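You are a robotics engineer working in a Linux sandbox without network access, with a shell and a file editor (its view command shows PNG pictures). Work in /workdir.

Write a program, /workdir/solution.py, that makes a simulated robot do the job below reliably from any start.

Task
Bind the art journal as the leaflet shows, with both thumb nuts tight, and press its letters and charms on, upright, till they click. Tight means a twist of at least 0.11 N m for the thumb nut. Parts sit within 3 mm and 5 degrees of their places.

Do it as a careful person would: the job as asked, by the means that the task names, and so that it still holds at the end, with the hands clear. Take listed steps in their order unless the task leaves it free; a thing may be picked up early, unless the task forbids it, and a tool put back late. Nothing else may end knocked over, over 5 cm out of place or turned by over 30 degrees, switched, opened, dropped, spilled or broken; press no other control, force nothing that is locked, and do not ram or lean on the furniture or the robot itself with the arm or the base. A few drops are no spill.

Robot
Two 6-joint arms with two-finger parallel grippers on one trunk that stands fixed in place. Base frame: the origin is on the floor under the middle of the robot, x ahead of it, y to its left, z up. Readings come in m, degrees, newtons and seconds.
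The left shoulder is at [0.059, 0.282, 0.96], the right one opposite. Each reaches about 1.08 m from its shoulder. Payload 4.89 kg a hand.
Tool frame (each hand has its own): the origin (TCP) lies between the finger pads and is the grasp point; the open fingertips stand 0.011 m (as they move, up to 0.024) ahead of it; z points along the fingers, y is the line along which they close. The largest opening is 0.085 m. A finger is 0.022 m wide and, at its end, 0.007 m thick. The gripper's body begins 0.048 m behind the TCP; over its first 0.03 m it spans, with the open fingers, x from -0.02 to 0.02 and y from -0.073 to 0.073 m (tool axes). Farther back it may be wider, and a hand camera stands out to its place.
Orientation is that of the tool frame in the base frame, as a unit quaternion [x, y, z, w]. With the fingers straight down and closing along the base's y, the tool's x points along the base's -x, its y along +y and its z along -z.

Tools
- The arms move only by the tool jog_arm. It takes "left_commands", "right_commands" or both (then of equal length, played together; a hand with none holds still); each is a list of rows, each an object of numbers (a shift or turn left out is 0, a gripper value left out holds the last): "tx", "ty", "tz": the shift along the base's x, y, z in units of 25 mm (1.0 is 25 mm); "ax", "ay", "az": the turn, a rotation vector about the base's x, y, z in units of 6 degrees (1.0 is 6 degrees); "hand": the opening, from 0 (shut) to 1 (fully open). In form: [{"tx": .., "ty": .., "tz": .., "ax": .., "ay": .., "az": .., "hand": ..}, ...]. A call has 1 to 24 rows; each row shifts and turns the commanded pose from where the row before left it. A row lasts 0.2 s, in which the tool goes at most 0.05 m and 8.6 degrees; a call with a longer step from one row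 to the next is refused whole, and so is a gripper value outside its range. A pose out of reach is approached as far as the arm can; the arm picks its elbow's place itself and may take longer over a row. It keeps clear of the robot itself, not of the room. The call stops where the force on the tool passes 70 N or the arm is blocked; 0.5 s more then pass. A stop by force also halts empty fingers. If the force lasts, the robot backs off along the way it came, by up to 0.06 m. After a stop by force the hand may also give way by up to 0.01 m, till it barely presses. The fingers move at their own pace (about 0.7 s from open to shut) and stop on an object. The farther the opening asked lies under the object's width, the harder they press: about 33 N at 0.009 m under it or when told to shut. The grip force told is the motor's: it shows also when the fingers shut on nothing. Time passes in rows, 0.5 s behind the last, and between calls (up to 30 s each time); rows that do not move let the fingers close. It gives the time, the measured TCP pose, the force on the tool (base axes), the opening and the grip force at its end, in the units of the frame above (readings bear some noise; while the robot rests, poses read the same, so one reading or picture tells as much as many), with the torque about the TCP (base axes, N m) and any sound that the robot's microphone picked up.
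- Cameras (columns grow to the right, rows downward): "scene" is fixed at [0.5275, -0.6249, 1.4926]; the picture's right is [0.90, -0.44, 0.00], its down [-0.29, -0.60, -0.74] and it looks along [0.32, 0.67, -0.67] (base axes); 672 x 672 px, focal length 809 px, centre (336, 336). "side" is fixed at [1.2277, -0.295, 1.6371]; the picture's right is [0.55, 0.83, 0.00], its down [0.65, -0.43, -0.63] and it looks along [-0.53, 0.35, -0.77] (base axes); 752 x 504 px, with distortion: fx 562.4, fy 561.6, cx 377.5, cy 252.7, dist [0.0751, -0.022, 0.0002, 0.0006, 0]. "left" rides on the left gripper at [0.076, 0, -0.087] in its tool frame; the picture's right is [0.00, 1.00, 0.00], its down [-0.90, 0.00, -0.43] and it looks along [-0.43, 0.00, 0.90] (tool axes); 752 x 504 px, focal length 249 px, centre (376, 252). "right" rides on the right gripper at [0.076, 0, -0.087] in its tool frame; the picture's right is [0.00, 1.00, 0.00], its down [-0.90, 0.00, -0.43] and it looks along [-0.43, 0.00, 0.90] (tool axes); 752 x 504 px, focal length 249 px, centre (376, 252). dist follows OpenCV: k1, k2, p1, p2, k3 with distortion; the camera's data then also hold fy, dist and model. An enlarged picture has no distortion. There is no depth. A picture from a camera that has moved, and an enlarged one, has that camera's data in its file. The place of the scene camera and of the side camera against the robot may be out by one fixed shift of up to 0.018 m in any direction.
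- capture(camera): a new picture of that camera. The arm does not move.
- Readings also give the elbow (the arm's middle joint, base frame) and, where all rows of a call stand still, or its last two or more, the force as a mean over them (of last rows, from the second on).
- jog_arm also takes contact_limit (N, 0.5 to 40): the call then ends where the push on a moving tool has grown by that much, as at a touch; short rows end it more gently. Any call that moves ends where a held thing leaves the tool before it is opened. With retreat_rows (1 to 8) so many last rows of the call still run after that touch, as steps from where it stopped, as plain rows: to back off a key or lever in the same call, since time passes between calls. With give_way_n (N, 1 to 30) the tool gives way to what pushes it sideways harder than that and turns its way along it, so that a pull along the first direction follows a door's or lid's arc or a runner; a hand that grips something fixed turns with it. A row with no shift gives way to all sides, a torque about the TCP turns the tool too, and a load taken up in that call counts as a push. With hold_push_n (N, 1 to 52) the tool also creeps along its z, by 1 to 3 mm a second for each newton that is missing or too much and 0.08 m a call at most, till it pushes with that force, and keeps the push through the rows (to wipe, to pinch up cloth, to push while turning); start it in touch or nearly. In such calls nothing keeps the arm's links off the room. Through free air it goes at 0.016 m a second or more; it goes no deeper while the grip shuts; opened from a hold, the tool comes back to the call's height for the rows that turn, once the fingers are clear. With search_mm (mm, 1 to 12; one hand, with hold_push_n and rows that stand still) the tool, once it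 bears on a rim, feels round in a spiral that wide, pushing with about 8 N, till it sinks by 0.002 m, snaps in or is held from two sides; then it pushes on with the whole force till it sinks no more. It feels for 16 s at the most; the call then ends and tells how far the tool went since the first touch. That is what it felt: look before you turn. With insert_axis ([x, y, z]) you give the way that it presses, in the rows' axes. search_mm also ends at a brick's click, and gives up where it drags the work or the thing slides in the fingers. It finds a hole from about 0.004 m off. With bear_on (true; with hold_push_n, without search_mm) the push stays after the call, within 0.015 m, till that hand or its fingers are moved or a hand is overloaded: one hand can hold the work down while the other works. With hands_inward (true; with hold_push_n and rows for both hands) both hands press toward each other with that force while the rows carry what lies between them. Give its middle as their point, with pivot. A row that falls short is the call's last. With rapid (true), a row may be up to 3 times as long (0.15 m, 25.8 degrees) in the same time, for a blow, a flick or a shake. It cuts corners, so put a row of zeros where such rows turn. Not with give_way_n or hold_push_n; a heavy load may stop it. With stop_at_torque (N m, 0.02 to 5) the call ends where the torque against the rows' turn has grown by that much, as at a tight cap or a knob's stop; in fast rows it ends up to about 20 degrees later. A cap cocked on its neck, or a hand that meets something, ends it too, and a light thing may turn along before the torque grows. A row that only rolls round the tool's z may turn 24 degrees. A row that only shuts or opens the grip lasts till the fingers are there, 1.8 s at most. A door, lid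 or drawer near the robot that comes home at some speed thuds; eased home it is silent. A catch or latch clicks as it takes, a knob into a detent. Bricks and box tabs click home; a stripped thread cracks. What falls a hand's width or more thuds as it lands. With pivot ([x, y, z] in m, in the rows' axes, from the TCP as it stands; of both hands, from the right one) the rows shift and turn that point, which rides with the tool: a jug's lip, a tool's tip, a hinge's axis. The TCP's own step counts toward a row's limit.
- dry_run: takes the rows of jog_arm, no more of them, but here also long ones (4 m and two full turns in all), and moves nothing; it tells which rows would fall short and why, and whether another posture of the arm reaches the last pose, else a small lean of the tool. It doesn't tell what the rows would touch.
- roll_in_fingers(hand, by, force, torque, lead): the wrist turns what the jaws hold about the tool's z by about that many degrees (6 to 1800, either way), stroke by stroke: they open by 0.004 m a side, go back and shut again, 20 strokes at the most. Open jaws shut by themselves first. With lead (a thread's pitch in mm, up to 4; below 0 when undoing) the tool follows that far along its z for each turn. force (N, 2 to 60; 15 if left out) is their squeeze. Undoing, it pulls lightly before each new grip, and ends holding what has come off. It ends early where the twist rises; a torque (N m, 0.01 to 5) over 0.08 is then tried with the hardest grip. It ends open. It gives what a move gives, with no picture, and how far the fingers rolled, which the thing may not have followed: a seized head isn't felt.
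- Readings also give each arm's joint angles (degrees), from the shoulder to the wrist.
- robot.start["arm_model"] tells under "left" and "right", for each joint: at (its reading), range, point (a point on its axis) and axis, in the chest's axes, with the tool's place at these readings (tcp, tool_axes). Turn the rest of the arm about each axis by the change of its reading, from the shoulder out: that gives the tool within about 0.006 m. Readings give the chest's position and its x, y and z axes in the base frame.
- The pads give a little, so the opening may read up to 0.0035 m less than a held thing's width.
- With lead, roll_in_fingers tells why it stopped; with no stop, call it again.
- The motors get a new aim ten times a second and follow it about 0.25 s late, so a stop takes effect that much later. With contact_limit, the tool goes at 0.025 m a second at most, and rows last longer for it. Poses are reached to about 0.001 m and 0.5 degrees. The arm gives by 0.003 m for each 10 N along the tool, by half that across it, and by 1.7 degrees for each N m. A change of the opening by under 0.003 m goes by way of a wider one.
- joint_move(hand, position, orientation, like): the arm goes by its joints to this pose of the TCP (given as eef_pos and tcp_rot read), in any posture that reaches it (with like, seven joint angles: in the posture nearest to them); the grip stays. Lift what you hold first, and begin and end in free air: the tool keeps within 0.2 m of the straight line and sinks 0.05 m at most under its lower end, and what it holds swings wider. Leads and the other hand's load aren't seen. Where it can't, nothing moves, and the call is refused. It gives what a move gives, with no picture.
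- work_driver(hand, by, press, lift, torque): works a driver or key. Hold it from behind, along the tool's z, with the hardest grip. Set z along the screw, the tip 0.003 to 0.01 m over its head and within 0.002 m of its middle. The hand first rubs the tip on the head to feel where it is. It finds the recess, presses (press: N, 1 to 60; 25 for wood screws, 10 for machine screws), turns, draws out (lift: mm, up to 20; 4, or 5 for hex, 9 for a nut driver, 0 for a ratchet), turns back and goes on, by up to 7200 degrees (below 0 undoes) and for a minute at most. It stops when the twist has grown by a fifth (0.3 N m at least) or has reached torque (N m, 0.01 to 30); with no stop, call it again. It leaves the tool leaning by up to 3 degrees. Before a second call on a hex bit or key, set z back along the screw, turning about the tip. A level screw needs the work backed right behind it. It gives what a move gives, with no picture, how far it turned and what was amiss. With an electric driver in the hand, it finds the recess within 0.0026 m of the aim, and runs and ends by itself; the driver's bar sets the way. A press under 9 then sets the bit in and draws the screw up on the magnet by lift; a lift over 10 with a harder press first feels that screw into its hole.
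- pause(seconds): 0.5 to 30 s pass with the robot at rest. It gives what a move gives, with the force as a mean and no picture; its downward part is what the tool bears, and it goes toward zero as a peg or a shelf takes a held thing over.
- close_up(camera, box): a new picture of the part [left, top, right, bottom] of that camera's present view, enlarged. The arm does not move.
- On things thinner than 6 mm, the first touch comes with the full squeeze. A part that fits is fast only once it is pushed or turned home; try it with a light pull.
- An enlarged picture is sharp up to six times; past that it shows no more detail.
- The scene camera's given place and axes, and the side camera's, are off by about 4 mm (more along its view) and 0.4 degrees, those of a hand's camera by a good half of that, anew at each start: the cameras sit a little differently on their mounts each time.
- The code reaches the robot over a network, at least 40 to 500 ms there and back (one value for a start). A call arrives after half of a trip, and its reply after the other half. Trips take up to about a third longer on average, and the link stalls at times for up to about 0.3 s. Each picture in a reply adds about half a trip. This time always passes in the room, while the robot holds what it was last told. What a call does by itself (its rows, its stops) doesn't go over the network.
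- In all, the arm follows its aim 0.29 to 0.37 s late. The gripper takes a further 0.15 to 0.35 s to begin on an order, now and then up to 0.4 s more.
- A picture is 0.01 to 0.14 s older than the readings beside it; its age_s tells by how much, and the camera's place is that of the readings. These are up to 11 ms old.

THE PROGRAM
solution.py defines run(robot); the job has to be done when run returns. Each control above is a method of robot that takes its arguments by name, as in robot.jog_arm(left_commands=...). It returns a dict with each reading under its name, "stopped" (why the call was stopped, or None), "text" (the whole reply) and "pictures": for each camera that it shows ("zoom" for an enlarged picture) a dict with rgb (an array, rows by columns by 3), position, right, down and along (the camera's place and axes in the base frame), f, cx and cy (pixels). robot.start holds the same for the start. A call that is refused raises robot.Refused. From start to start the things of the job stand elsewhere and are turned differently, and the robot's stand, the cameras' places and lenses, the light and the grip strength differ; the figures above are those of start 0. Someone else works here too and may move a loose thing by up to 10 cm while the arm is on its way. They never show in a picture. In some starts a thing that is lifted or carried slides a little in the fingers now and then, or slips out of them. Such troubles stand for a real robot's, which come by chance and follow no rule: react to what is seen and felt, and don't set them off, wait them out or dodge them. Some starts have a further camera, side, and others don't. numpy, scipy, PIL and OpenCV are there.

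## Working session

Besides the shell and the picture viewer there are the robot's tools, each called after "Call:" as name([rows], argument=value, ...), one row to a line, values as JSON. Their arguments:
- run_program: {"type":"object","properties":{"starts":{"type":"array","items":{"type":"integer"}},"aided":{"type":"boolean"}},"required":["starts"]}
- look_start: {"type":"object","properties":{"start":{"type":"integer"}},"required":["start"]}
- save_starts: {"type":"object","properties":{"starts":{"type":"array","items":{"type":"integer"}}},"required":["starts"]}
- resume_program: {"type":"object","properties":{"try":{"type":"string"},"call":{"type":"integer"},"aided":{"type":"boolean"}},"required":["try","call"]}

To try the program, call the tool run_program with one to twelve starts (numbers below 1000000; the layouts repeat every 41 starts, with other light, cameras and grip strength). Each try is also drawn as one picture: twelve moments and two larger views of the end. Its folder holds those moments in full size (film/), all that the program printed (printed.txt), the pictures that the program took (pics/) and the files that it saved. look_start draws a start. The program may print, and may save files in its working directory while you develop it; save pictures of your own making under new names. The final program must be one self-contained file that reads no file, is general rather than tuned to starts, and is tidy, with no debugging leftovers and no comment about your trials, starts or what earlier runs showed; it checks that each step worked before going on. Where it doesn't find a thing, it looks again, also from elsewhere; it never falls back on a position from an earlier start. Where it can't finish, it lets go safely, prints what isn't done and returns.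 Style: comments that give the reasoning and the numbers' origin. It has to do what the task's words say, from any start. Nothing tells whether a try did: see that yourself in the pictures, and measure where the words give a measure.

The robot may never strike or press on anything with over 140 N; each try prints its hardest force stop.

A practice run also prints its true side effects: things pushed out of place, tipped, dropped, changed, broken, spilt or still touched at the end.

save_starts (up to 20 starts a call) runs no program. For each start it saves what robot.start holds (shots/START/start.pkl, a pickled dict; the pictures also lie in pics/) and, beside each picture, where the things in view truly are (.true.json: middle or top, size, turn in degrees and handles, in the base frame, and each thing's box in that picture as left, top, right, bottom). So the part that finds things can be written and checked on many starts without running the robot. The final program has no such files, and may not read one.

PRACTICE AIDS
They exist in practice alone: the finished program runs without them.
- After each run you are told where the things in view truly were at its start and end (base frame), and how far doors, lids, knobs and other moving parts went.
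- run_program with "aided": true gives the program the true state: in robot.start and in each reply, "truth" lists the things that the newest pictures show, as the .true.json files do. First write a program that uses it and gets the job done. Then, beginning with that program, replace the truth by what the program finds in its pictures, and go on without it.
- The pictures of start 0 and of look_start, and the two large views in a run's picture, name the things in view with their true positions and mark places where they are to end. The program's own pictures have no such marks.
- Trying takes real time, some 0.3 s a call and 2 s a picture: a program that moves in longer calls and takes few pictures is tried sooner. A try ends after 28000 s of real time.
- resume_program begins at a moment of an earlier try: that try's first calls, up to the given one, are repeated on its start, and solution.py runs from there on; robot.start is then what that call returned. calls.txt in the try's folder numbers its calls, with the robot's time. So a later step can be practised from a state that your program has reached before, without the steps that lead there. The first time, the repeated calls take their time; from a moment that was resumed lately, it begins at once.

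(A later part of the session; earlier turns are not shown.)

```bash
cd /workdir; cat src/10_core.py src/20*.py
```

```text
import functools
import itertools
import math

import cv2
import numpy as np
from scipy.optimize import linear_sum_assignment
from scipy.sparse import coo_matrix
from scipy.sparse.csgraph import connected_components
from scipy.spatial.transform import Rotation

MM = 0.001
EX, EY, EZ = np.eye(3)


class Trouble(Exception):
    """A step has failed in a way that trying it again will not mend."""


class Mishap(Exception):
    """A try has gone wrong near a point; after a new look there it can be
    made again."""

    def __init__(self, text, point):
        super().__init__(text)
        self.point = point


# ======================================================================
# Geometry
# ======================================================================

def unit(v):
    v = np.asarray(v, float)
    return v / np.maximum(np.linalg.norm(v, axis=-1, keepdims=True), 1e-12)


def turn(axis, degrees):
    """The rotation matrix for a turn about an axis."""
    return cv2.Rodrigues(unit(axis) * math.radians(degrees))[0]


def rotvec(matrix):
    return Rotation.from_matrix(matrix).as_rotvec()


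def angle_between(a, b):
    return math.degrees(math.acos(np.clip(unit(a) @ unit(b), -1, 1)))


def wrapped(degrees, period=360):
    return (degrees + period / 2) % period - period / 2


def least_turn(a, b):
    """The smallest rotation that takes the direction a to b."""
    return turn(np.cross(a, b), angle_between(a, b))


def ball(middle, radius):
    """Some points on a ball."""
    return middle + radius * unit([way for way in itertools.product((-1, 0, 1), repeat=3) if any(way)])


class Pose:
    """A rigid frame: its origin p and the matrix R of its axes."""

    def __init__(self, p=(0, 0, 0), R=np.eye(3)):
        self.p, self.R = np.array(p, float), np.array(R, float)

    def __matmul__(self, other):
        return Pose(self(other.p), self.R @ other.R)

    def __call__(self, points):
        return np.asarray(points, float) @ self.R.T + self.p

    def local(self, points):
        return (np.asarray(points, float) - self.p) @ self.R

    def inverse(self):
        return Pose(-self.p @ self.R, self.R.T)

    def shifted(self, by):
        return Pose(self.p + by, self.R)

    def nudged(self, step):
        """Shifted by step[:3] and turned by step[3:], in its own axes."""
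        return self @ Pose(step[:3], cv2.Rodrigues(np.array(step[3:], float))[0])

    def offset_from(self, other):
        """The step with which other.nudged gives this pose."""
        return np.r_[other.local(self.p), rotvec(other.R.T @ self.R)]

    @property
    def tilt(self):
        return angle_between(self.R[:, 2], EZ)

    @property
    def yaw(self):
        level = least_turn(self.R[:, 2], EZ) @ self.R
        return math.degrees(math.atan2(level[1, 0], level[0, 0]))


# Fingers straight down, closing along y, the camera on the robot's side.
DOWN = np.diag([-1.0, 1.0, -1.0])


def hand_axes(yaw=0.0, pitch=0.0):
    """Tool axes: the fingers raised forward by pitch, then turned by yaw."""
    return turn(EZ, yaw) @ turn(EY, -pitch) @ DOWN


def lean_and_yaw(axes):
    """Splits tool axes into a turn about the vertical and a lean after it."""
    lean = least_turn(-EZ, axes[:, 2])
    return rotvec(lean), Pose(R=lean.T @ axes @ DOWN).yaw


# ======================================================================
# Pictures
# ======================================================================

# The hand camera as the robot's description gives it: its place and axes in
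# the tool frame, and its picture.
CAMERA = Pose([0.076, 0, -0.087], turn(EY, -25.45) @ turn(EZ, 90))
PICTURE_SIZE = np.array([752, 504])
FOCAL_LENGTH = 249.0


class View:
    """A picture and the pose of the camera that took it."""

    def __init__(self, picture):
        self.rgb = np.ascontiguousarray(picture["rgb"])
        self.f = picture["f"]
        # The given centre counts from the picture's edge, indices count from
        # the first pixel's middle.
        self.centre = np.array([picture["cx"], picture["cy"]]) - 0.5
        axes = np.array([picture[k] for k in ("right", "down", "along")]).T
        self.stated = Pose(picture["position"], Rotation.from_matrix(axes).as_matrix())
        self.pose = self.stated
        self.smooth = cv2.GaussianBlur(self.rgb, (0, 0), 0.7)
        # The arm that bore the camera, its tool's pose, and each hand that
        # may show in the picture, as its pose and its opening.
        self.arm, self.tool, self.hands = None, None, []

    def project(self, points):
        local = self.pose.local(points)
        return local[..., :2] / np.maximum(local[..., 2:], 1e-3) * self.f + self.centre

    def rays(self, pixels):
        flat = (np.asarray(pixels, float) - self.centre) / self.f
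        flat = np.concatenate([flat, np.ones(flat.shape[:-1] + (1,))], axis=-1)
        return unit(flat @ self.pose.R.T)

    def on_level(self, pixels, z):
        """Where the pixels' rays meet the height z."""
        rays = self.rays(pixels)
        return self.pose.p + rays * (z - self.pose.p[2]) / rays[..., 2:]

    def holds(self, pixels, margin=1):
        size = np.array(self.rgb.shape[1::-1])
        return np.all((pixels >= margin) & (pixels <= size - 1 - margin), axis=-1)


def sample(image, pixels):
    """The image's values at fractional pixels, in any array shape."""
    flat = np.asarray(pixels, np.float32).reshape(-1, 2)
    count = len(flat)
    # remap takes maps of at most 32767 a side, so fold the list into rows.
    width = min(max(count, 1), 1024)
    flat = np.resize(flat, (-(-max(count, 1) // width), width, 2))
    values = cv2.remap(image, flat, None, cv2.INTER_LINEAR, borderMode=cv2.BORDER_REPLICATE)
    return values.reshape((-1,) + image.shape[2:])[:count].reshape(
        np.shape(pixels)[:-1] + image.shape[2:])


def meeting_point(origins, rays):
    """The point nearest to some rays, and how far the worst one misses it."""
    across = np.eye(3) - rays[:, :, None] * rays[:, None, :]
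    point = np.linalg.lstsq(across.sum(0), np.einsum("nij,nj->i", across, origins), rcond=None)[0]
    miss = np.einsum("nij,nj->ni", across, point - origins)
    return point, np.linalg.norm(miss, axis=1).max()
# ======================================================================
# The arms
# ======================================================================

FULL_OPENING = 0.085
ROW_SHIFT, ROW_TURN = 0.025, 6.0     # the units of jog_arm's rows
MOST_ROWS = 24
MOST_TURN, MOST_ROLL = 8.0, 23.0     # degrees in a row: a little under what is allowed


def fingertip(opening):
    """How far the fingertips stand ahead of the TCP. They swing on 57 mm
    links; the numbers fit the stated 11 mm (open) and 24 mm (shut)."""
    return math.sqrt(0.05715 ** 2 - (opening / 2 - 0.0049) ** 2) - 0.0328


class Arm:
    """One arm with its gripper and camera."""

    def __init__(self, crew, name):
        self.crew, self.robot, self.name = crew, crew.robot, name
        self.side = 1 if name == "left" else -1
        model = self.robot.start["arm_model"][name]
        joints = np.array(model["point"]) + self.robot.start["chest position"]
        across = unit(model["axis"][1])

        def length(a, b):
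            return np.linalg.norm(np.cross(joints[a] - joints[b], across))

        self.shoulder = joints[0]
        self.upper, self.fore = length(1, 3), length(3, 4)
        self.link = np.linalg.norm((joints[6] - joints[5])[:2])
        self.inset = abs((joints[5] - joints[0]) @ across)
        self.hand = self.link + np.linalg.norm(np.array(model["tcp"]) - model["point"][6])
        self.limits = np.array(model["range"])
        # The camera's mount is known to some millimetres until calibrated.
        self.mount = CAMERA
        self.stated_mounts = []
        # The part in the fingers, with its pose in the tool frame.
        self.load = None

    # ---- readings ----------------------------------------------------

    def reading(self, key):
        return self.crew.readings[f"{self.name}_{key}"]

    @property
    def other(self):
        return self.crew.right if self is self.crew.left else self.crew.left

    @property
    def pose(self):
        return Pose(self.reading("eef_pos"), Rotation.from_quat(self.reading("tcp_rot")).as_matrix())

    @property
    def opening(self):
        return self.reading("gripper_width")

    def spheres(self, *openings):
        """The hand at these openings, with its load, in the tool frame."""
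        spheres = [hand_spheres(o) for o in {round(o / MM) for o in openings or (self.opening,)}]
        return np.vstack(spheres + ([self.load.spheres()] if self.load else []))

    def boxes(self):
        """Roughly, the room that the hand and its wrist take up."""
        return [Box(self.pose @ Pose(np.array(middle) * MM), np.array(size) * MM, "hand")
                for middle, size in (((0, 0, -25), (44, 146, 100)), ((18, 0, -200), (180, 130, 250)))]

    # ---- reach -------------------------------------------------------

    def slack(self, tool):
        """How much farther (m) the arm could stretch at this pose; below
        zero if the pose is out of reach in the elbow-up posture."""
        wrist = tool.p - self.hand * tool.R[:, 2] - self.shoulder
        distance = math.hypot(wrist[0], wrist[1])
        if distance < 2 * self.inset:
            return -1.0
        heading = math.atan2(wrist[1], wrist[0]) + self.side * math.asin(self.inset / distance)
        ahead = np.array([math.cos(heading), math.sin(heading), 0])
        forward, downward = tool.R[:, 2] @ ahead, -tool.R[2, 2]
        if math.hypot(forward, downward) < 0.4:
            return -1.0     # near the wrist's singularity
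        pitch = math.atan2(forward, downward)
        out = wrist @ ahead - self.link * math.cos(pitch)
        up = wrist[2] - self.link * math.sin(pitch)
        span = math.hypot(out, up)
        slack = self.upper + self.fore - span
        if slack <= 0:
            return slack
        elbow = math.acos((span ** 2 - self.upper ** 2 - self.fore ** 2) / (2 * self.upper * self.fore))
        shoulder = math.atan2(out, up) - math.atan2(
            self.fore * math.sin(elbow), self.upper + self.fore * math.cos(elbow))
        link = ahead * math.cos(pitch) + EZ * math.sin(pitch)
        roll = math.atan2(link @ tool.R[:, 1], -link @ tool.R[:, 0])
        angles = np.degrees([shoulder, elbow, shoulder + elbow + pitch, roll])
        limits = self.limits[[1, 3, 4, 6]]
        if np.any(angles < limits[:, 0] + 3) or np.any(angles > limits[:, 1] - 3):
            return -1.0
        return slack

    def unwound(self, tool):
        """The pose's lean and yaw, the yaw counted as the wrist can roll."""
        lean, yaw = lean_and_yaw(tool.R)
        wrist = tool.p - self.hand * tool.R[:, 2] - self.shoulder
        heading = math.degrees(math.atan2(wrist[1], wrist[0]) + self.side * math.asin(
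            min(1.0, self.inset / math.hypot(wrist[0], wrist[1]))))
        return lean, heading + wrapped(yaw - heading)

    # ---- moving ------------------------------------------------------

    def jog(self, rows, **options):
        """Plays rows; tells whether they ran to their end."""
        for first in range(0, len(rows), MOST_ROWS):
            chunk = {f"{self.name}_commands": rows[first:first + MOST_ROWS]}
            try:
                stopped = self.crew.note(self.robot.jog_arm(**chunk, **options))["stopped"]
            except self.robot.Refused as refusal:
                raise Mishap(f"a move was refused ({refusal})", self.pose.p) from refusal
            if self.load and (self.opening < 0.8 * MM or "left the tool" in (stopped or "")):
                load, self.load = self.load, None
                raise Mishap(f"the {load.kind.name} slipped out of the fingers", (self.pose @ load.pose).p)
            if stopped:
                return False
        return True

    def rows_through(self, poses, step, start=None):
        """Rows for straight lines through the poses."""
        rows, last = [], start or self.pose
        for goal in poses:
            (lean0, yaw0), (lean1, yaw1) = self.unwound(last), self.unwound(goal)
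            swing = math.hypot(yaw1 - yaw0, math.degrees(np.linalg.norm(lean1 - lean0)))
            count = max(1, math.ceil(max(np.linalg.norm(goal.p - last.p) / step, 1.05 * swing / MOST_TURN)))
            shift, axes = (goal.p - last.p) / count / ROW_SHIFT, last.R
            for part in np.arange(1, count + 1) / count:
                lean = cv2.Rodrigues(lean0 + part * (lean1 - lean0))[0]
                then = lean @ hand_axes(yaw0 + part * (yaw1 - yaw0))
                spin = np.degrees(rotvec(then @ axes.T)) / ROW_TURN
                rows.append(dict(zip(("tx", "ty", "tz", "ax", "ay", "az"), np.r_[shift, spin].tolist())))
                axes = then
            last = goal
        return rows

    def move(self, *poses, step=0.04, opening=None, limit=None, rest=0):
        """Moves through the poses; with limit (N), only until a touch. Tells
        whether it got there. Giving way at 30 N spares the work if anything
        is in the way, and such calls land truer than plain ones."""
        goal, here = poses[-1], self.pose
        # The arm's aim moves in whole millimetres.
        goal = Pose(here.p + np.round((goal.p - here.p) / MM) * MM, goal.R)
        rows = self.rows_through(poses[:-1] + (goal,), step) + [{} for _ in range(rest)]
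        if opening is not None:
            rows[0]["hand"] = opening / FULL_OPENING
        options = {"give_way_n": 30}
        if limit:
            options["contact_limit"] = limit
        return self.jog(rows, **options)

    def grip(self, opening):
        self.jog([{"hand": opening / FULL_OPENING}, {}])

    def release(self, opening):
        self.load = None
        self.grip(opening)

    # ---- seeing ------------------------------------------------------

    def look(self, points):
        """An enlarged picture that takes in the points."""
        local = (self.pose @ self.mount).local(points)
        pixels = local[:, :2] / np.maximum(local[:, 2:], 0.01) * FOCAL_LENGTH + PICTURE_SIZE / 2
        low, high = (np.clip(corner, 0, PICTURE_SIZE) for corner in (pixels.min(0), pixels.max(0)))
        half = PICTURE_SIZE / 2 * np.clip(((high - low) / PICTURE_SIZE).max(), 1 / 6, 1 / 1.25)
        middle = np.clip((low + high) / 2, half, PICTURE_SIZE - half)
        box = np.round(np.r_[middle - half, middle + half]).astype(int).tolist()
        view = View(self.robot.close_up(camera=self.name, box=box)["pictures"]["zoom"])
        # The tool's position reads truer than the camera's, and the camera's
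        # axes finer than the tool's, so each gives its better half.
        self.stated_mounts.append(self.pose.R.T @ view.stated.R)
        stated = Rotation.from_matrix(self.stated_mounts).mean().as_matrix()
        view.arm, view.tool = self, Pose(self.pose.p, view.stated.R @ stated.T)
        view.pose = view.tool @ self.mount
        view.hands = [(arm.pose, arm.opening) for arm in (self, self.other)]
        return view


class Crew:
    """Both arms, and the newest readings."""

    def __init__(self, robot):
        self.robot, self.readings = robot, robot.start
        self.clicks = 0
        self.left, self.right = Arm(self, "left"), Arm(self, "right")

    def note(self, reply):
        self.readings = reply
        self.clicks += any(sound in str(reply.get("heard")) for sound in ("snap", "click"))
        return reply
```

```bash
cd /workdir; cat src/50_motion.py src/60_grasping.py
```

```text
# ======================================================================
# Getting about
# ======================================================================

def path_between(arm, a, b, spacing=0.012):
    """The poses that Arm.move passes from a to b."""
    (lean0, yaw0), (lean1, yaw1) = arm.unwound(a), arm.unwound(b)
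    swing = math.hypot(math.radians(yaw1 - yaw0), np.linalg.norm(lean1 - lean0))
    count = math.ceil((np.linalg.norm(b.p - a.p) + 0.1 * swing) / spacing) + 1
    return [Pose(a.p + part * (b.p - a.p),
                 cv2.Rodrigues(lean0 + part * (lean1 - lean0))[0] @ hand_axes(yaw0 + part * (yaw1 - yaw0)))
            for part in np.linspace(0, 1, count + 1)]


def route(arm, bench, goal, spheres):
    """Waypoints to the goal: straight if that is clear, else over the top."""
    start, solids = arm.pose, bench.solids() + arm.other.boxes()
    ends = clearance(spheres, [start, goal], solids)
    wanted = min(0.015, ends.min() - 0.5 * MM)
    best = (-np.inf, None)
    for height in (None, 0.11, 0.14, 0.17, 0.21, 0.26):
        for back in (0, 0.03, 0.08, 0.15) if height else (0,):
            ways = [[goal]]
            if height:
                over = [pose.shifted(EZ * max(0, bench.frame.p[2] + height - pose.p[2]) - back * bench.frame.R[:, 0])
                        for pose in (start, goal)]
                ways = [[over[0], goal], [over[1], goal], over + [goal]]
            for way in ways:
                poses = [p for a, b in zip([start] + way, way) for p in path_between(arm, a, b)]
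                if min(arm.slack(pose) for pose in poses[2:] + [goal]) < 0.002:
                    continue
                # The margin grows with the distance from either end.
                away = np.min([[np.linalg.norm(p.p - end.p) for p in poses] for end in (start, goal)], axis=0)
                spare = (clearance(spheres, poses, solids) - np.minimum(0.015, wanted + 0.15 * away)).min()
                if spare >= 0:
                    return way
                best = max(best, (spare, way), key=lambda choice: choice[0])
    if best[0] + wanted < -1 * MM:
        raise Mishap(f"the {arm.name} arm finds no clear way", goal.p)
    return best[1]


def travel(arm, bench, goal, opening=None, rest=1):
    """Goes to the pose by a clear way."""
    spheres = arm.spheres(arm.opening, arm.opening if opening is None else opening)
    there = np.all(np.abs(goal.offset_from(arm.pose)) < [1.5 * MM] * 3 + [0.02] * 3)
    if there and (opening is None or abs(opening - arm.opening) < MM):
        return
    if not arm.move(*route(arm, bench, goal, spheres), opening=opening, rest=rest):
        raise Mishap(f"the {arm.name} arm was stopped on its way", arm.pose.p)


def park(arm, bench):
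    """Takes the arm out of the other one's way."""
    place = np.array([0.48, 0.45 * arm.side, bench.frame.p[2] + 0.27])
    if np.linalg.norm(arm.pose.p - place) > 0.03:
        travel(arm, bench, Pose(place, DOWN), rest=0)


def vantage(arm, bench, points, eye, yaws=range(-120, 121, 15)):
    """A tool pose from which the camera, at the eye or as near to it as the
    arm can get, sees the points past the open fingers."""
    solids, spheres = bench.solids() + arm.other.boxes(), hand_spheres(85)
    _, yaw_now = arm.unwound(arm.pose)
    home = unit((arm.shoulder - eye) * (1, 1, 0))
    options = []
    for retreat, yaw, pitch in itertools.product(np.arange(0, 0.26, 0.025), yaws, range(-25, 51, 5)):
        axes = hand_axes(yaw, pitch)
        tool = Pose(eye + home * retreat - axes @ CAMERA.p, axes)
        x, y, z = (tool @ CAMERA).local(points).T
        # The picture reaches 45 degrees up and 56 aside; the fingers come in
        # 7 degrees under its middle.
        up, aside = np.degrees(np.arctan2(-y, z)), np.degrees(np.arctan2(np.abs(x), z))
        excess = max(0, up.max() - 43) + max(0, -7 - up.min()) + max(0, aside.max() - 53)
        options.append((5 * excess + 500 * retreat + 0.2 * abs(yaw - yaw_now) + 0.4 * abs(yaw)
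                        + 0.4 * abs(pitch - 5) + 0.5 * aside.max(), tool))
    for _, tool in sorted(options, key=lambda option: option[0]):
        if arm.slack(tool) > 0.012 and clearance(spheres, [tool], solids)[0] > 0.02:
            return tool
    raise Mishap(f"the {arm.name} camera has no place to look from", points.mean(0))


def view_from(arm, bench, points, eye, **options):
    """Takes a picture of the points from near the eye."""
    travel(arm, bench, vantage(arm, bench, points, eye, **options), opening=FULL_OPENING)
    return arm.look(points)


# ======================================================================
# Choosing a grasp
# ======================================================================

PAD_HALF_WIDTH = 11 * MM
APPROACH = 0.045        # the straight way in to a grasp, along the fingers


class Grasp:
    """How an arm can take a part: the tool's pose, the opening on the way in
    and once shut, and the load as it will sit in the fingers. A direct grasp
    also serves to fit the part."""

    def __init__(self, arm, part, tool, opening, width, load, direct, cost):
        self.arm, self.part, self.tool, self.opening, self.width = arm, part, tool, opening, width
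        self.load, self.direct, self.cost = load, direct, cost


def closing_lines(part):
    """The directions in which two sides of the part lie opposite."""
    axes = part.pose.R
    if not part.kind.round:
        return list(axes.T[int(part.kind.long):])
    tilted = part.pose.tilt > 12
    level = unit(np.cross(axes[:, 2], EZ if tilted else EX))
    return [turn(axes[:, 2], degrees) @ level for degrees in range(0, 180, 30 if tilted else 15)] + [axes[:, 2]]


def hand_turnings(part, roomy):
    """Tool axes for gripping the part, each with the line that it closes on.
    The jaws follow a sloping line wholly, in part or not at all; to get at a
    part they may also slope by themselves, or take it across its corners."""
    for line in closing_lines(part):
        slope = math.degrees(math.asin(np.clip(line[2], -1, 1)))
        if abs(slope) > 60:
            continue
        ways = [(0, 0)] + [(share * slope, 0) for share in (0.5, 1) if 3 < abs(share * slope) < 40]
        if not part.kind.round and abs(slope) < 12:
            ways += [(more, 0) for more in (6, -6, 12, -12)] + [(0, 45)] * (not part.kind.long and not roomy)
        for (kept, across), sign in itertools.product(ways, (1, -1)):
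            level = turn(EZ, across) @ unit(line * (1, 1, 0))
            y = sign * (level * math.cos(math.radians(kept)) + EZ * math.sin(math.radians(kept)))
            for lean in (0, 5, -5, 10, -10, 15, -15, 22, -22, 30, -30, 40, -40):
                if abs(lean) <= 15 or not roomy:
                    z = turn(y, lean) @ unit(y * y[2] - EZ)
                    yield np.c_[np.cross(y, z), y, z], sign * line


def between_pads(points):
    return points[np.abs(points[:, 0]) <= PAD_HALF_WIDTH]


def as_gripped(part, tool, line):
    """The part, with its pose in the tool frame, once the jaws have shut on
    it. They centre it, and square it up unless it lies far askew."""
    pose = tool.inverse() @ part.pose
    if angle_between(line, tool.R[:, 1]) < 16:
        pose = Pose(pose.p, least_turn(line @ tool.R, EY) @ pose.R)
    across = between_pads(pose(part.kind.skin))[:, 1]
    return part.at(pose.shifted(-EY * (across.max() + across.min()) / 2))


def set_down_tilt(load, most_lean=40):
    """How far from level the load will be at best when it is set down."""
    lean = angle_between(load.pose.R[:, 2], -EZ)
    return max(0, (min(lean, 180 - lean) if load.kind.plain else lean) - most_lean)


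def room_in_seat(bench, load, width, seat):
    """How well (m) the jaws, shut on the load, clear what is on the journal."""
    return clearance(hand_spheres(round(width / MM)), [seat @ load.pose.inverse()], bench.on_top)[0]


def serves(arm, bench, load, width, seats):
    """The seat, of those given, in which the arm can best put the load."""
    tools = [(seat @ load.pose.inverse(), seat) for seat in seats]
    opened = hand_spheres(min(85, round(width / MM) + 5))
    for tool, seat in sorted(tools, key=lambda pair: abs(lean_and_yaw(pair[0].R)[1])):
        if (min(arm.slack(tool), arm.slack(tool.shifted(0.04 * EZ))) > 4 * MM
                and room_in_seat(bench, load, width, seat) > 1.8 * MM
                and clearance(opened, [tool], bench.ground() + bench.fixtures())[0] > 0.7 * MM):
            return seat
    return None


def mistrust(bench, tool):
    """The cost of a grasp for being like one that has failed, or like such a
    one with the hand turned half round."""
    likenesses = [tool.R[:, 1] @ failed.R[:, 1] for failed in bench.failed_grasps
                  if np.linalg.norm(tool.p - failed.p) < 8 * MM]
    return sum(50 if likeness > 0 else 25 for likeness in likenesses if abs(likeness) > 0.95)


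def blocked(spheres, tool, solids):
    centres = tool(spheres[:, :3])
    return any((solid.distance(centres) - spheres[:, 3]).min() < 0.2 * MM for solid in solids)


def sink_jaws(part, axes, aside, gap, solids, headroom):
    """How deep the jaws can go round the part. Gives the tool's pose, the
    width gripped and the share of the part's sides that the pads reach, or None.
    The fingertips keep the headroom, if any, over the part's underside."""
    skin = between_pads((part.pose(part.kind.skin) - part.pose.p) @ axes - aside * EX)
    if not len(skin):
        return None
    low, high = skin[:, 1].min(), skin[:, 1].max()
    sides = [skin[np.abs(skin[:, 1] - edge) < 1.2 * MM, 2] for edge in (low, high)]
    middle = part.pose.p + axes @ [aside, (low + high) / 2, 0]
    deepest = max(side.max() for side in sides) + MM
    if headroom is not None:
        up = part.pose.R[:, 2] @ axes
        corner = (middle - part.pose.p) @ part.pose.R[:, 2] - PAD_HALF_WIDTH * abs(up[0])
        deepest = min(deepest, (corner + part.kind.size[2] / 2 - headroom) / max(-up[2], 0.1))
    depths = np.arange(deepest, max(side.min() for side in sides) + MM, -0.5 * MM)[:30]
    bites = np.min([np.clip((depths[:, None] - side) / (1.5 * MM), 0, 1).mean(1) for side in sides], axis=0)
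    width, opening = high - low, high - low + 2 * gap
    tools = [Pose(middle + axes[:, 2] * (depth - fingertip(width)), axes) for depth in depths[bites > 0.3]]
    spheres = hand_spheres(round(opening / MM))
    if not tools or blocked(spheres, tools[-1], solids):
        return None
    free = clearance(np.vstack([spheres, hand_spheres(round(width / MM))]), tools, solids) > 0.2 * MM
    tool = tools[free.argmax()]
    way_in = [tool.shifted(-back * axes[:, 2]) for back in np.linspace(3 * MM, APPROACH, 10)]
    if not free.any() or clearance(spheres, way_in, solids).min() < 0.2 * MM:
        return None
    return tool, width, bites[free.argmax()]


def best_grasp(crew, bench, part, seats=(), without=(), roomy=False):
    """The grasp that costs least in awkwardness, or None. With seats for the
    part, direct grasps come first. Roomy asks for an easy grasp only."""
    kind = part.kind
    solids = sorted((solid for solid in bench.solids(part, *without) if solid.distance(part.pose.p) < 0.25),
                    key=lambda solid: solid.distance(part.pose.p))
    if kind in SHEETS:
        return sheet_grasp(crew, bench, part, solids)
    options = []
    for axes, line in hand_turnings(part, roomy):
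        load = as_gripped(part, Pose(part.pose.p, axes), line)
        skew, lean_on_part = angle_between(line, axes[:, 1]), angle_between(load.pose.R[:, 2], -EZ)
        cost = 0.1 * abs(lean_and_yaw(axes)[1]) + 0.5 * angle_between(axes[:, 2], -EZ) + 0.8 * skew
        asides = (0, 18, -18, 36, -36, 60, -60) if kind.long else (0, 3, -3, 6, -6)
        rough = Pose(part.pose.p - 0.02 * axes[:, 2], axes)
        arms = [arm for arm in (crew.left, crew.right) if arm.slack(rough) > -0.05 * kind.long]
        for arm, aside, gap in itertools.product(arms, asides, (5,) if roomy else (5, 2.5)):
            more = cost + 8 * (arm is crew.right) + abs(aside) * (0.4 if kind.long else 2) + 4 * (5 - gap)
            if seats and skew < 13 and lean_on_part < 33 and abs(aside) < 20:
                options.append((more + 0.6 * lean_on_part, True, arm, axes, line, aside * MM, gap * MM))
            options.append((more + 70 + set_down_tilt(load), False, arm, axes, line, aside * MM, gap * MM))
    best = None
    for cost, direct, arm, axes, line, aside, gap in sorted(options, key=lambda option: option[0]):
        if best and cost >= best.cost:
            break
        rough = Pose(part.pose.p + axes @ [aside, 0, -0.02], axes)
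        if min(arm.slack(rough.shifted(shift)) for shift in (0, 0.04 * EZ, -APPROACH * axes[:, 2])) < 5 * MM:
            continue
        # Strips are let go above their seat; the rest are held till they sit.
        sunk = sink_jaws(part, axes, aside, gap, solids, 2 * MM if direct and not kind.long else None)
        if sunk is None:
            continue
        tool, width, bite = sunk
        load = as_gripped(part, tool, line)
        cost += 60 * max(0, 0.7 - bite) + mistrust(bench, tool)
        if direct and (not best or cost < best.cost):
            seat = serves(arm, bench, load, width, seats)
            if seat is None:
                continue
            cost += 5 * max(0, 4 - room_in_seat(bench, load, width, seat) / MM)
        if not best or cost < best.cost:
            best = Grasp(arm, part, tool, width + 2 * gap, width, load, direct, cost)
            if roomy:
                break
    return best


def sheet_holds(kind):
    """Ways to hold a sheet, the best first: the tool's pose on it, the width
    gripped and the opening on the way in."""
    # By the near edge, a page together with its picture panel. The slant lets
    # the hand's body clear the table's edge while the sheet stands in the rack.
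    panel = 0 if kind is COVER else 4 * MM
    width = kind.size[2] + panel
    for roll, slant, y, opening in itertools.product((0, 180), (74, 90, 60, 105, 45), (-24, 0, -34, 18), (22, 14)):
        axes = turn(EX, 90) @ hand_axes(0, slant) @ turn(EZ, roll)
        tip = np.array([kind.overlap - kind.size[0] / 2, y * MM, panel / 2])
        yield Pose(tip - axes[:, 2] * fingertip(width), axes), width, opening * MM
    # From above, by the panel or by the stud in the cover's middle.
    relief = kind.relief[-1]
    width = 2 * relief.half[1]
    for lean, yaw, x in itertools.product((0, 10, 20, 30), (0, 180), (0, -35)):
        if kind is not COVER or (lean < 20 and x == 0):
            axes = turn(EY, -lean) @ hand_axes(yaw)
            tip = relief.pose([x * MM, 0, 0.6 * MM - relief.half[2] + PAD_HALF_WIDTH * math.sin(math.radians(lean))])
            yield Pose(tip - axes[:, 2] * fingertip(width), axes), width, min(width + 12 * MM, FULL_OPENING)


def sheet_grasp(crew, bench, sheet, solids):
    """The best hold on a sheet that is within reach here and over the posts."""
    grasps, seat = [], bench.level(0, 0, POST_TIP)
    others = [part.boxes()[0] for part in bench.loose if part is not sheet]
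    for rank, (hold, width, opening) in enumerate(sheet_holds(sheet.kind)):
        tool, load = sheet.pose @ hold, sheet.at(hold.inverse())
        way_in = [tool.shifted(-back * tool.R[:, 2]) for back in np.linspace(0, APPROACH, 10)]
        if (clearance(hand_spheres(round(opening / MM)), way_in, solids).min() < 0.5 * MM
                or clearance(hand_spheres(0), [seat @ hold], others)[0] < 0.01):
            continue
        for arm in (crew.right, crew.left):
            if (min(map(arm.slack, way_in + [tool.shifted(0.06 * EZ)])) > 5 * MM
                    and serves(arm, bench, load, width, [seat])):
                cost = 0.4 * rank + 10 * (arm is crew.left) + mistrust(bench, tool)
                grasps.append(Grasp(arm, sheet, tool, opening, width, load, True, cost))
        if grasps and min(grasp.cost for grasp in grasps) <= 0.4 * rank:
            break
    return min(grasps, key=lambda grasp: grasp.cost, default=None)


def lying_on(bench, part):
    """The loose parts that would be lifted with this one."""
    lifts = [Pose(EZ * height * MM) for height in (3, 5, 8, 12, 16, 20)]
    return [other for other in bench.loose if other is not part and other.pose.p[2] > part.pose.p[2] - 8 * MM
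            and clearance(part.spheres(), lifts, other.boxes()).min() < -1.2 * MM]
```

```bash
cd /workdir; cat src/65_handling.py src/80_job.py
```

```text
# ======================================================================
# Picking up, setting down and sliding
# ======================================================================

def confirm(arm, bench, part):
    """The part as it shows to the hand that is about to take it. The hand has
    to go by feel if it sees too little, as of a sheet's edge, and also where
    it has doubted before and other views have since borne the pose out."""
    if part.kind in SHEETS:
        return part
    solids = bench.solids(part)
    scans = showing([Scan(arm.look(part.surroundings()), solids)], part.pose(part.kind.probes))
    if not scans:
        return part
    # One picture tells little of height and tilt, so those are kept.
    seen = measure(part.kind, part.pose, scans, solids, (3, 3, 0.01, 0.01, 0.01, 4), Pose(R=part.pose.R.T))
    if seen.support > 0.35 and seen.merit > 0.12 and np.linalg.norm(seen.pose.p - part.pose.p) < 4 * MM:
        return seen
    if any(np.linalg.norm(part.pose.p - point) < 2 * MM for point in bench.doubted):
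        return part
    bench.doubted.append(part.pose.p)
    raise Mishap(f"the {part.kind.name} is not where it was seen", part.pose.p)


def pick_up(bench, grasp):
    arm, part, tool = grasp.arm, grasp.part, grasp.tool
    park(arm.other, bench)
    # The grasp counts as failed till it has worked.
    bench.failed_grasps.append(tool)
    travel(arm, bench, tool.shifted(-APPROACH * tool.R[:, 2]), grasp.opening, rest=2)
    seen = confirm(arm, bench, part)
    tool, part.pose = seen.pose @ part.pose.inverse() @ tool, seen.pose
    # Whatever comes of it, the part will not stay as it lay.
    bench.loose.remove(part)
    arm.move(tool.shifted(-0.025 * tool.R[:, 2]), tool, step=0.01, limit=5)
    if (tool.p - arm.pose.p) @ tool.R[:, 2] > 2 * MM:
        back_off(arm)
        raise Mishap(f"the fingers do not get round the {part.kind.name}", part.pose.p)
    # The jaws centre the part; along them it stays where it lay.
    load = grasp.load.at(grasp.load.pose.shifted(arm.pose.local(tool.p) * (1, 0, 1)))
    arm.grip(0)
    if arm.opening < grasp.width - 3.5 * MM and not grasp.direct:
        # It lay askew and has swung round between the pads.
        side = load.pose.R[:, np.argmin(np.abs(part.kind.size - arm.opening))]
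        load.pose = Pose(load.pose.p, least_turn(side, EY * np.sign(side[1])) @ load.pose.R)
    # The pads give by up to 3.5 mm, and a nut's knurls stand 2.5 mm proud.
    gripped = arm.opening > 1.5 * MM and (abs(arm.opening - grasp.width) < 3.5 * MM or not grasp.direct)
    arm.load = load if gripped else None
    # A sheet that stands has to rise above the others in the rack.
    lifts = (0.03, 0.14) if part.kind in SHEETS and abs(part.pose.R[2, 2]) < 0.7 else (0.025,)
    if not gripped or not arm.move(arm.pose.shifted(lifts[0] * EZ), step=0.01, limit=12):
        arm.release(grasp.opening)
        back_off(arm)
        raise Mishap(f"the {part.kind.name} did not come up with the jaws", part.pose.p)
    bench.failed_grasps.pop()
    if lifts[1:]:
        arm.move(arm.pose.shifted((lifts[1] - lifts[0]) * EZ), step=0.025)


def back_off(arm, distance=APPROACH):
    arm.move(arm.pose.shifted(-distance * arm.pose.R[:, 2]), step=0.015)


def rise(arm, bench):
    """Goes straight up till the fingers and their load are over the posts."""
    spheres = arm.spheres()
    spheres = spheres[spheres[:, 2] > 0]
    lift = bench.at(0, 0, POST_TIP + 12)[2] - arm.pose(spheres[:, :3])[:, 2].min()
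    if lift > 0:
        arm.move(arm.pose.shifted(lift * EZ), step=0.02, limit=15 if arm.load else None)


def fingertips_on(solids, point, axes):
    """The pose in which the shut hand, coming down on the point, meets the solids."""
    tools = [Pose(point + EZ * up - axes[:, 2] * fingertip(0), axes) for up in np.arange(0, 0.04, 0.25 * MM)]
    return tools[np.argmax(clearance(hand_spheres(0), tools, solids) > 0)]


def free_places(arm, bench, kind, yaw):
    """Poses for the part to lie flat in, each with a cost that is lower for
    more room round it, on the mat, and in easy reach of both arms."""
    places = [(x, y, 0) for x in range(-70, 41, 10) for y in range(-130, 390, 10)]
    places += [(x, y, TABLE_TOP) for x in range(-70, 41, 10) for y in range(450, 491, 10)]
    places = np.array(places, float)
    outline = np.c_[kind.skin[::len(kind.skin) // 40, :2], np.full(len(kind.skin[::len(kind.skin) // 40]), 3 * MM)]
    points = bench.frame(places[:, None] * MM + outline @ turn(EZ, yaw).T)
    obstacles = [solid for solid in bench.solids() if solid.name not in ("table", "mat")]
    room = np.min([solid.distance(points).min(1) for solid in obstacles], axis=0) / MM
    spans = bench.place_of(points)
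    fits = (room > 4) & (np.abs(spans[..., 0]).max(1) < MAT_SIZE[0] / 2 - 2) & (
        np.abs(spans[..., 1] - MAT_SIZE[1] / 2).min(1) > np.where(places[:, 2] < 0, 20, 5))
    costs = 2 * np.maximum(30 - room, 0) + 0.15 * np.abs(places[:, 0] + 30) + 15 * (places[:, 2] < 0)
    poses = [bench.level(x, y, z + kind.size[2] / MM / 2, yaw) for x, y, z in places[fits]]
    short = [[max(0, 0.02 - either.slack(Pose(pose.p, DOWN))) / MM for either in (arm, arm.crew.left)] for pose in poses]
    return list(zip(costs[fits] + np.reshape(short, (-1, 2)) @ (0.5, 0.5), poses))


def set_down(arm, bench):
    """Lays the load in a free place, as nearly flat as the hand can lean."""
    load, solids = arm.load, bench.solids()
    opening = min(arm.opening + 10 * MM, FULL_OPENING)
    spheres, options = arm.spheres(arm.opening, opening), []
    for yaw in range(0, 360, 45):
        places = sorted(free_places(arm, bench, load.kind, yaw), key=lambda place: place[0])
        for flip, most_lean in itertools.product((0, 180) if load.kind.plain else (0,), (45, 35, 22, 10)):
            axes = bench.frame.R @ turn(EZ, yaw) @ turn(EX, flip) @ load.pose.R.T
            lean = angle_between(axes[:, 2], -EZ)
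            tilt = max(0, lean - most_lean)
            axes = turn(np.cross(axes[:, 2] + 0.01 * axes[:, 0], -EZ), tilt) @ axes
            # Either the part or the fingers come down on the ground first.
            underside = -(load.spheres()[:, :3] @ axes[2]).min()
            lowest = (spheres[:, 3] - spheres[:, :3] @ axes[2]).max()
            cost = tilt + 0.3 * (lean - tilt) + 0.1 * abs(lean_and_yaw(axes)[1]) + 3 * (lowest - underside) / MM
            for more, place in places[:150:3]:
                point = place.p - (axes @ load.pose.p) * (1, 1, 0) + EZ * (lowest - load.kind.size[2] / 2)
                options.append((cost + more + 30 * np.linalg.norm(point - arm.pose.p), Pose(point, axes), place))
    for _, tool, place in sorted(options, key=lambda option: option[0]):
        ways = [tool.shifted(EZ * up - tool.R[:, 2] * back) for up, back in ((0.004, 0), (0.02, 0), (0.004, 0.02), (0, APPROACH))]
        if min(map(arm.slack, ways)) > 6 * MM and clearance(spheres, ways, solids).min() > 3 * MM:
            break
    else:
        raise Trouble(f"there is no room to set the {load.kind.name} down")
    travel(arm, bench, tool.shifted(0.02 * EZ))
    arm.move(tool.shifted(-3 * MM * EZ), step=0.005, limit=3)
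    arm.release(opening)
    back_off(arm)
    return place.p


def steps_along(shift, start=np.zeros(3)):
    count = math.ceil(np.linalg.norm(shift) / (4 * MM))
    return [Pose(start + shift * k / count) for k in range(count + 1)]


def helpful_shifts(crew, bench, part):
    """Straight shifts over the ground that make the part easier to get at."""
    solids, body = bench.solids(part), part.spheres()
    touching = min(0, clearance(body, [Pose()], solids)[0]) - 0.7 * MM
    # It must not near the table's edge by more than is safe.
    brink = min(bench.place_of(part.pose.p)[0] - 1, TABLE_FRONT + 12)

    def slides(shift, start=np.zeros(3)):
        return (bench.place_of(part.pose.p + start + shift)[0] > brink
                and clearance(body, steps_along(shift, start), solids).min() > touching)

    def easy(shift, without):
        return best_grasp(crew, bench, part.at(part.pose.shifted(shift)), without=without, roomy=True)

    ways = [unit(axes @ turn(EZ, degrees) @ EX * (1, 1, 0))
            for axes in (bench.frame.R, turn(EZ, part.pose.yaw)) for degrees in range(0, 360, 45)]
    shifts = [length * way for length in (0.02, 0.035, 0.06, 0.1, 0.15, 0.22, 0.3, 0.38) for way in ways if slides(length * way)]
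    yield from (shift for shift in shifts if easy(shift, [part]))
    # Else to where a second shift can bring it nearer, as round the mat's end,
    # or to where only loose things are in the jaws' way.
    nearer = -0.1 * bench.frame.R[:, 0]
    yield from (shift for shift in shifts if slides(nearer, shift) and easy(shift + nearer, [part]))
    small = [other for other in bench.loose if other.kind in SMALL_KINDS]
    if not easy(np.zeros(3), small):
        yield from (shift for shift in shifts if easy(shift, small))


def shoves(crew, bench, part, shift):
    """Ways for a shut hand to give the part the shift: the arm, the pose in
    which the fingertips come down, their stroke, and whether they push it from
    behind. Else they draw it by friction, and slip by up to half the way."""
    solids, way = bench.solids(part), unit(shift)
    rear = ((part.pose(part.kind.skin) - part.pose.p) @ way).min()
    # A push on a corner would only turn it.
    square = part.kind.round or abs(wrapped(math.degrees(math.atan2(way[1], way[0])) - part.pose.yaw, 90)) < 6
    for behind, aside, lean, yaw, arm in itertools.product(
            (True, False) if square else (False,), (0, 4, -4), range(0, 41, 10), (0, 180, 90, 270), (crew.left, crew.right)):
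        point = part.pose.p + way * (rear - 0.016 if behind else 0) + np.cross(EZ, way) * aside * MM - 0.015 * EZ
        axes = turn(np.cross(EZ, unit(arm.shoulder - point)), lean) @ hand_axes(part.pose.yaw + yaw)
        tool, stroke = fingertips_on(bench.ground() if behind else part.boxes(), point, axes), shift
        path = [tool.shifted(step.p + 1.2 * MM * EZ) for step in steps_along(shift + 0.016 * way)]
        if min(map(arm.slack, path)) < 6 * MM or clearance(hand_spheres(0), path, solids).min() < MM:
            continue
        if behind:
            gaps = clearance(hand_spheres(0), path[:6], part.boxes())
            if gaps[0] < 3 * MM or gaps.min() > -MM:
                continue
            stroke = shift + way * gaps[0]
        yield arm, tool, stroke, behind


def slide(crew, bench, part):
    """Slides a part that the jaws cannot get round towards a place where they
    can. Gives that place, or None if there is no way."""
    choices = ((shift, *shove) for shift in helpful_shifts(crew, bench, part)
               for shove in itertools.islice(shoves(crew, bench, part, shift), 1))
    choices = list(itertools.islice(choices, 5))
    if not choices:
        return None
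    shift, arm, tool, stroke, behind = min(choices, key=lambda choice: np.linalg.norm(choice[0]) * (1 if choice[-1] else 4))
    park(arm.other, bench)
    travel(arm, bench, tool.shifted(0.035 * EZ), opening=0, rest=2)
    arm.move(tool.shifted(-4 * MM * EZ), step=0.005, limit=4)
    bench.loose.remove(part)
    if behind and (arm.pose.p - tool.p)[2] < 2.5 * MM:
        arm.move(arm.pose.shifted(1.2 * MM * EZ), arm.pose.shifted(1.2 * MM * EZ + stroke), step=0.005, limit=5)
    elif not behind:
        arm.jog([{}] * 5, hold_push_n=6)
        # Slowly at first, so that the fingers follow as it slips off what it leans on.
        arm.jog(arm.rows_through([arm.pose.shifted(0.016 * unit(stroke))], 0.0015), hold_push_n=6)
        arm.jog(arm.rows_through([arm.pose.shifted(stroke - 0.008 * unit(stroke))], 0.01), hold_push_n=6)
    arm.move(arm.pose.shifted(-3 * MM * unit(stroke) * behind), arm.pose.shifted(0.04 * EZ))
    return part.pose.p + shift


def restage(crew, bench, grasp):
    """Moves a part to a free place, where it lies better."""
    pick_up(bench, grasp)
    look_round(crew, bench, set_down(grasp.arm, bench), 0.04 + grasp.part.kind.size.max() / 2.5)


def free_up(crew, bench, part):
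    """Makes one move towards getting a grasp on a part that has none."""
    above = lying_on(bench, part)
    gaps = {other: clearance(part.spheres(), [Pose()], other.boxes())[0] for other in bench.loose
            if other is not part and other not in above and other.kind in SMALL_KINDS}
    near = sorted((other for other in gaps if gaps[other] < 0.025), key=gaps.get)[:3]
    in_the_way = above + [other for other in near if best_grasp(crew, bench, part, without=[other])]
    # First lift away what is in the way, else slide that or the part itself,
    # else make room for sliding.
    for movers, sliding in ((in_the_way, False), (above + [part] + in_the_way, True), (near, False), (near, True)):
        for other in movers:
            if sliding:
                point = slide(crew, bench, other)
                if point is not None:
                    return look_round(crew, bench, point)
            elif other.kind in SMALL_KINDS and (other in above or not lying_on(bench, other)):
                grasp = best_grasp(crew, bench, other)
                if grasp:
                    return restage(crew, bench, grasp)
    # Perhaps it does not lie as it seemed to.
    bench.loose.remove(part)
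    raise Mishap(f"there is no way to take hold of the {part.kind.name}", part.pose.p)


def move_aside(crew, bench, part):
    """Makes one move towards getting a part to a free place."""
    grasp = None if lying_on(bench, part) else best_grasp(crew, bench, part)
    if grasp:
        restage(crew, bench, grasp)
    else:
        free_up(crew, bench, part)


def clear_the_way(crew, bench):
    """Moves off what has fallen onto the journal and, before the first page,
    what the finished stack would shut in."""
    finished = Bench(bench.frame)
    finished.stack_top, finished.rack_unseen = POST_TIP - 4, False
    sheets = finished.loose = [part for part in bench.loose if part.kind in SHEETS]
    over = bench.box((-75, 75), (-54, 54), (bench.stack_top, 200), "")

    def in_the_way(part):
        if over.distance(part.pose(part.kind.core)).min() < 0:
            return True
        # Only the strips are needed before the rack is empty.
        return (not bench.fitted and clearance(part.spheres(), [Pose()], bench.jig())[0] < 0.025
                and not best_grasp(crew, finished, part, without=[] if part.kind is STRIP else sheets, roomy=True))

    for _ in range(8):
        part = next((part for part in bench.loose if part.kind in SMALL_KINDS and in_the_way(part)), None)
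        if part is None:
            return
        move_aside(crew, bench, part)


def fetch(crew, bench, kind, seats):
    """Gets a part of the kind into a hand, held so that it can be put into
    one of the seats. Gives that hand's arm."""
    for _ in range(10):
        clear_the_way(crew, bench)
        look_for(crew, bench, kind)
        # The ones that lie flattest and were seen best are the likeliest to do.
        parts = sorted(bench.lying(kind), key=lambda part: part.pose.tilt - 30 * part.support)
        grasps = []
        for part in parts:
            if not lying_on(bench, part) and not any(grasp.direct and grasp.cost < 35 for grasp in grasps):
                grasps += filter(None, [best_grasp(crew, bench, part, seats)])
        if not grasps:
            free_up(crew, bench, parts[0])
            continue
        grasp = min(grasps, key=lambda grasp: grasp.cost)
        if not grasp.direct:
            restage(crew, bench, grasp)
            continue
        pick_up(bench, grasp)
        return grasp.arm
    raise Trouble(f"the {kind.name} cannot be got into a hand the right way up")
# ======================================================================
# The job
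# ======================================================================

def leaflet_steps():
    """The steps in the leaflet's order: a name, a function and its details."""
    for sheet, strip in zip(SHEETS, [STRIP] * len(PAGES) + [BAR]):
        yield f"the {sheet.name}", bind_sheet, sheet
        yield f"the {strip.name} on the {sheet.name}", lay_strip, strip
    yield "the near thumb nut", screw_nut, POSTS[0]
    yield "the far thumb nut", screw_nut, POSTS[1]
    # The second nut presses the stack down further, which may ease the first.
    yield "tightening the near thumb nut again", tighten, POSTS[0]
    yield "measuring the cover's studs", measure_cover
    for ornament in ORNAMENTS:
        yield f"the {ornament[0].name}", press_ornament, *ornament
    yield "the last check", inspect


def empty_hand(arm, bench):
    """Lays down what the hand holds and takes it up out of the work. Gives
    the place of what it laid down, if anything."""
    if arm.load:
        if arm.load.kind in SHEETS:
            return lay_aside(arm, bench)
        rise(arm, bench)
        return set_down(arm, bench)
    if clearance(arm.spheres(), [arm.pose], bench.solids())[0] < 0.01:
        back_off(arm)
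    return None


def recover(crew, bench, mishap):
    """Frees the hands and sees how things lie where the mishap was."""
    points = [empty_hand(arm, bench) for arm in (crew.left, crew.right)]
    points = [point for point in points if point is not None] or [mishap.point]
    for point in points:
        look_round(crew, bench, point, 0.14)


def persist(crew, bench, step, *details):
    """Does a step of the job, beginning it anew after each mishap."""
    mishap = None
    for _ in range(8):
        try:
            if mishap:
                recover(crew, bench, mishap)
            return step(crew, bench, *details)
        except Mishap as latest:
            print(f"Trying again: {latest}.")
            mishap = latest
    raise Trouble(str(mishap))


def clear_hands(crew, bench):
    for arm in (crew.left, crew.right):
        try:
            empty_hand(arm, bench)
            park(arm, bench)
        except (Trouble, Mishap) as trouble:
            print(f"The {arm.name} hand stays where it is: {trouble}.")


def run(robot):
    crew, bench, to_do = Crew(robot), None, list(leaflet_steps())
    try:
        bench = survey(crew)
        while to_do:
            persist(crew, bench, *to_do[0][1:])
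            to_do.pop(0)
        print("The journal is bound, and its letters and charms are on.")
    except (Trouble, Mishap) as trouble:
        print(f"Stopped: {trouble}. Not done: {', '.join(step[0] for step in to_do)}.")
    if bench:
        clear_hands(crew, bench)
```

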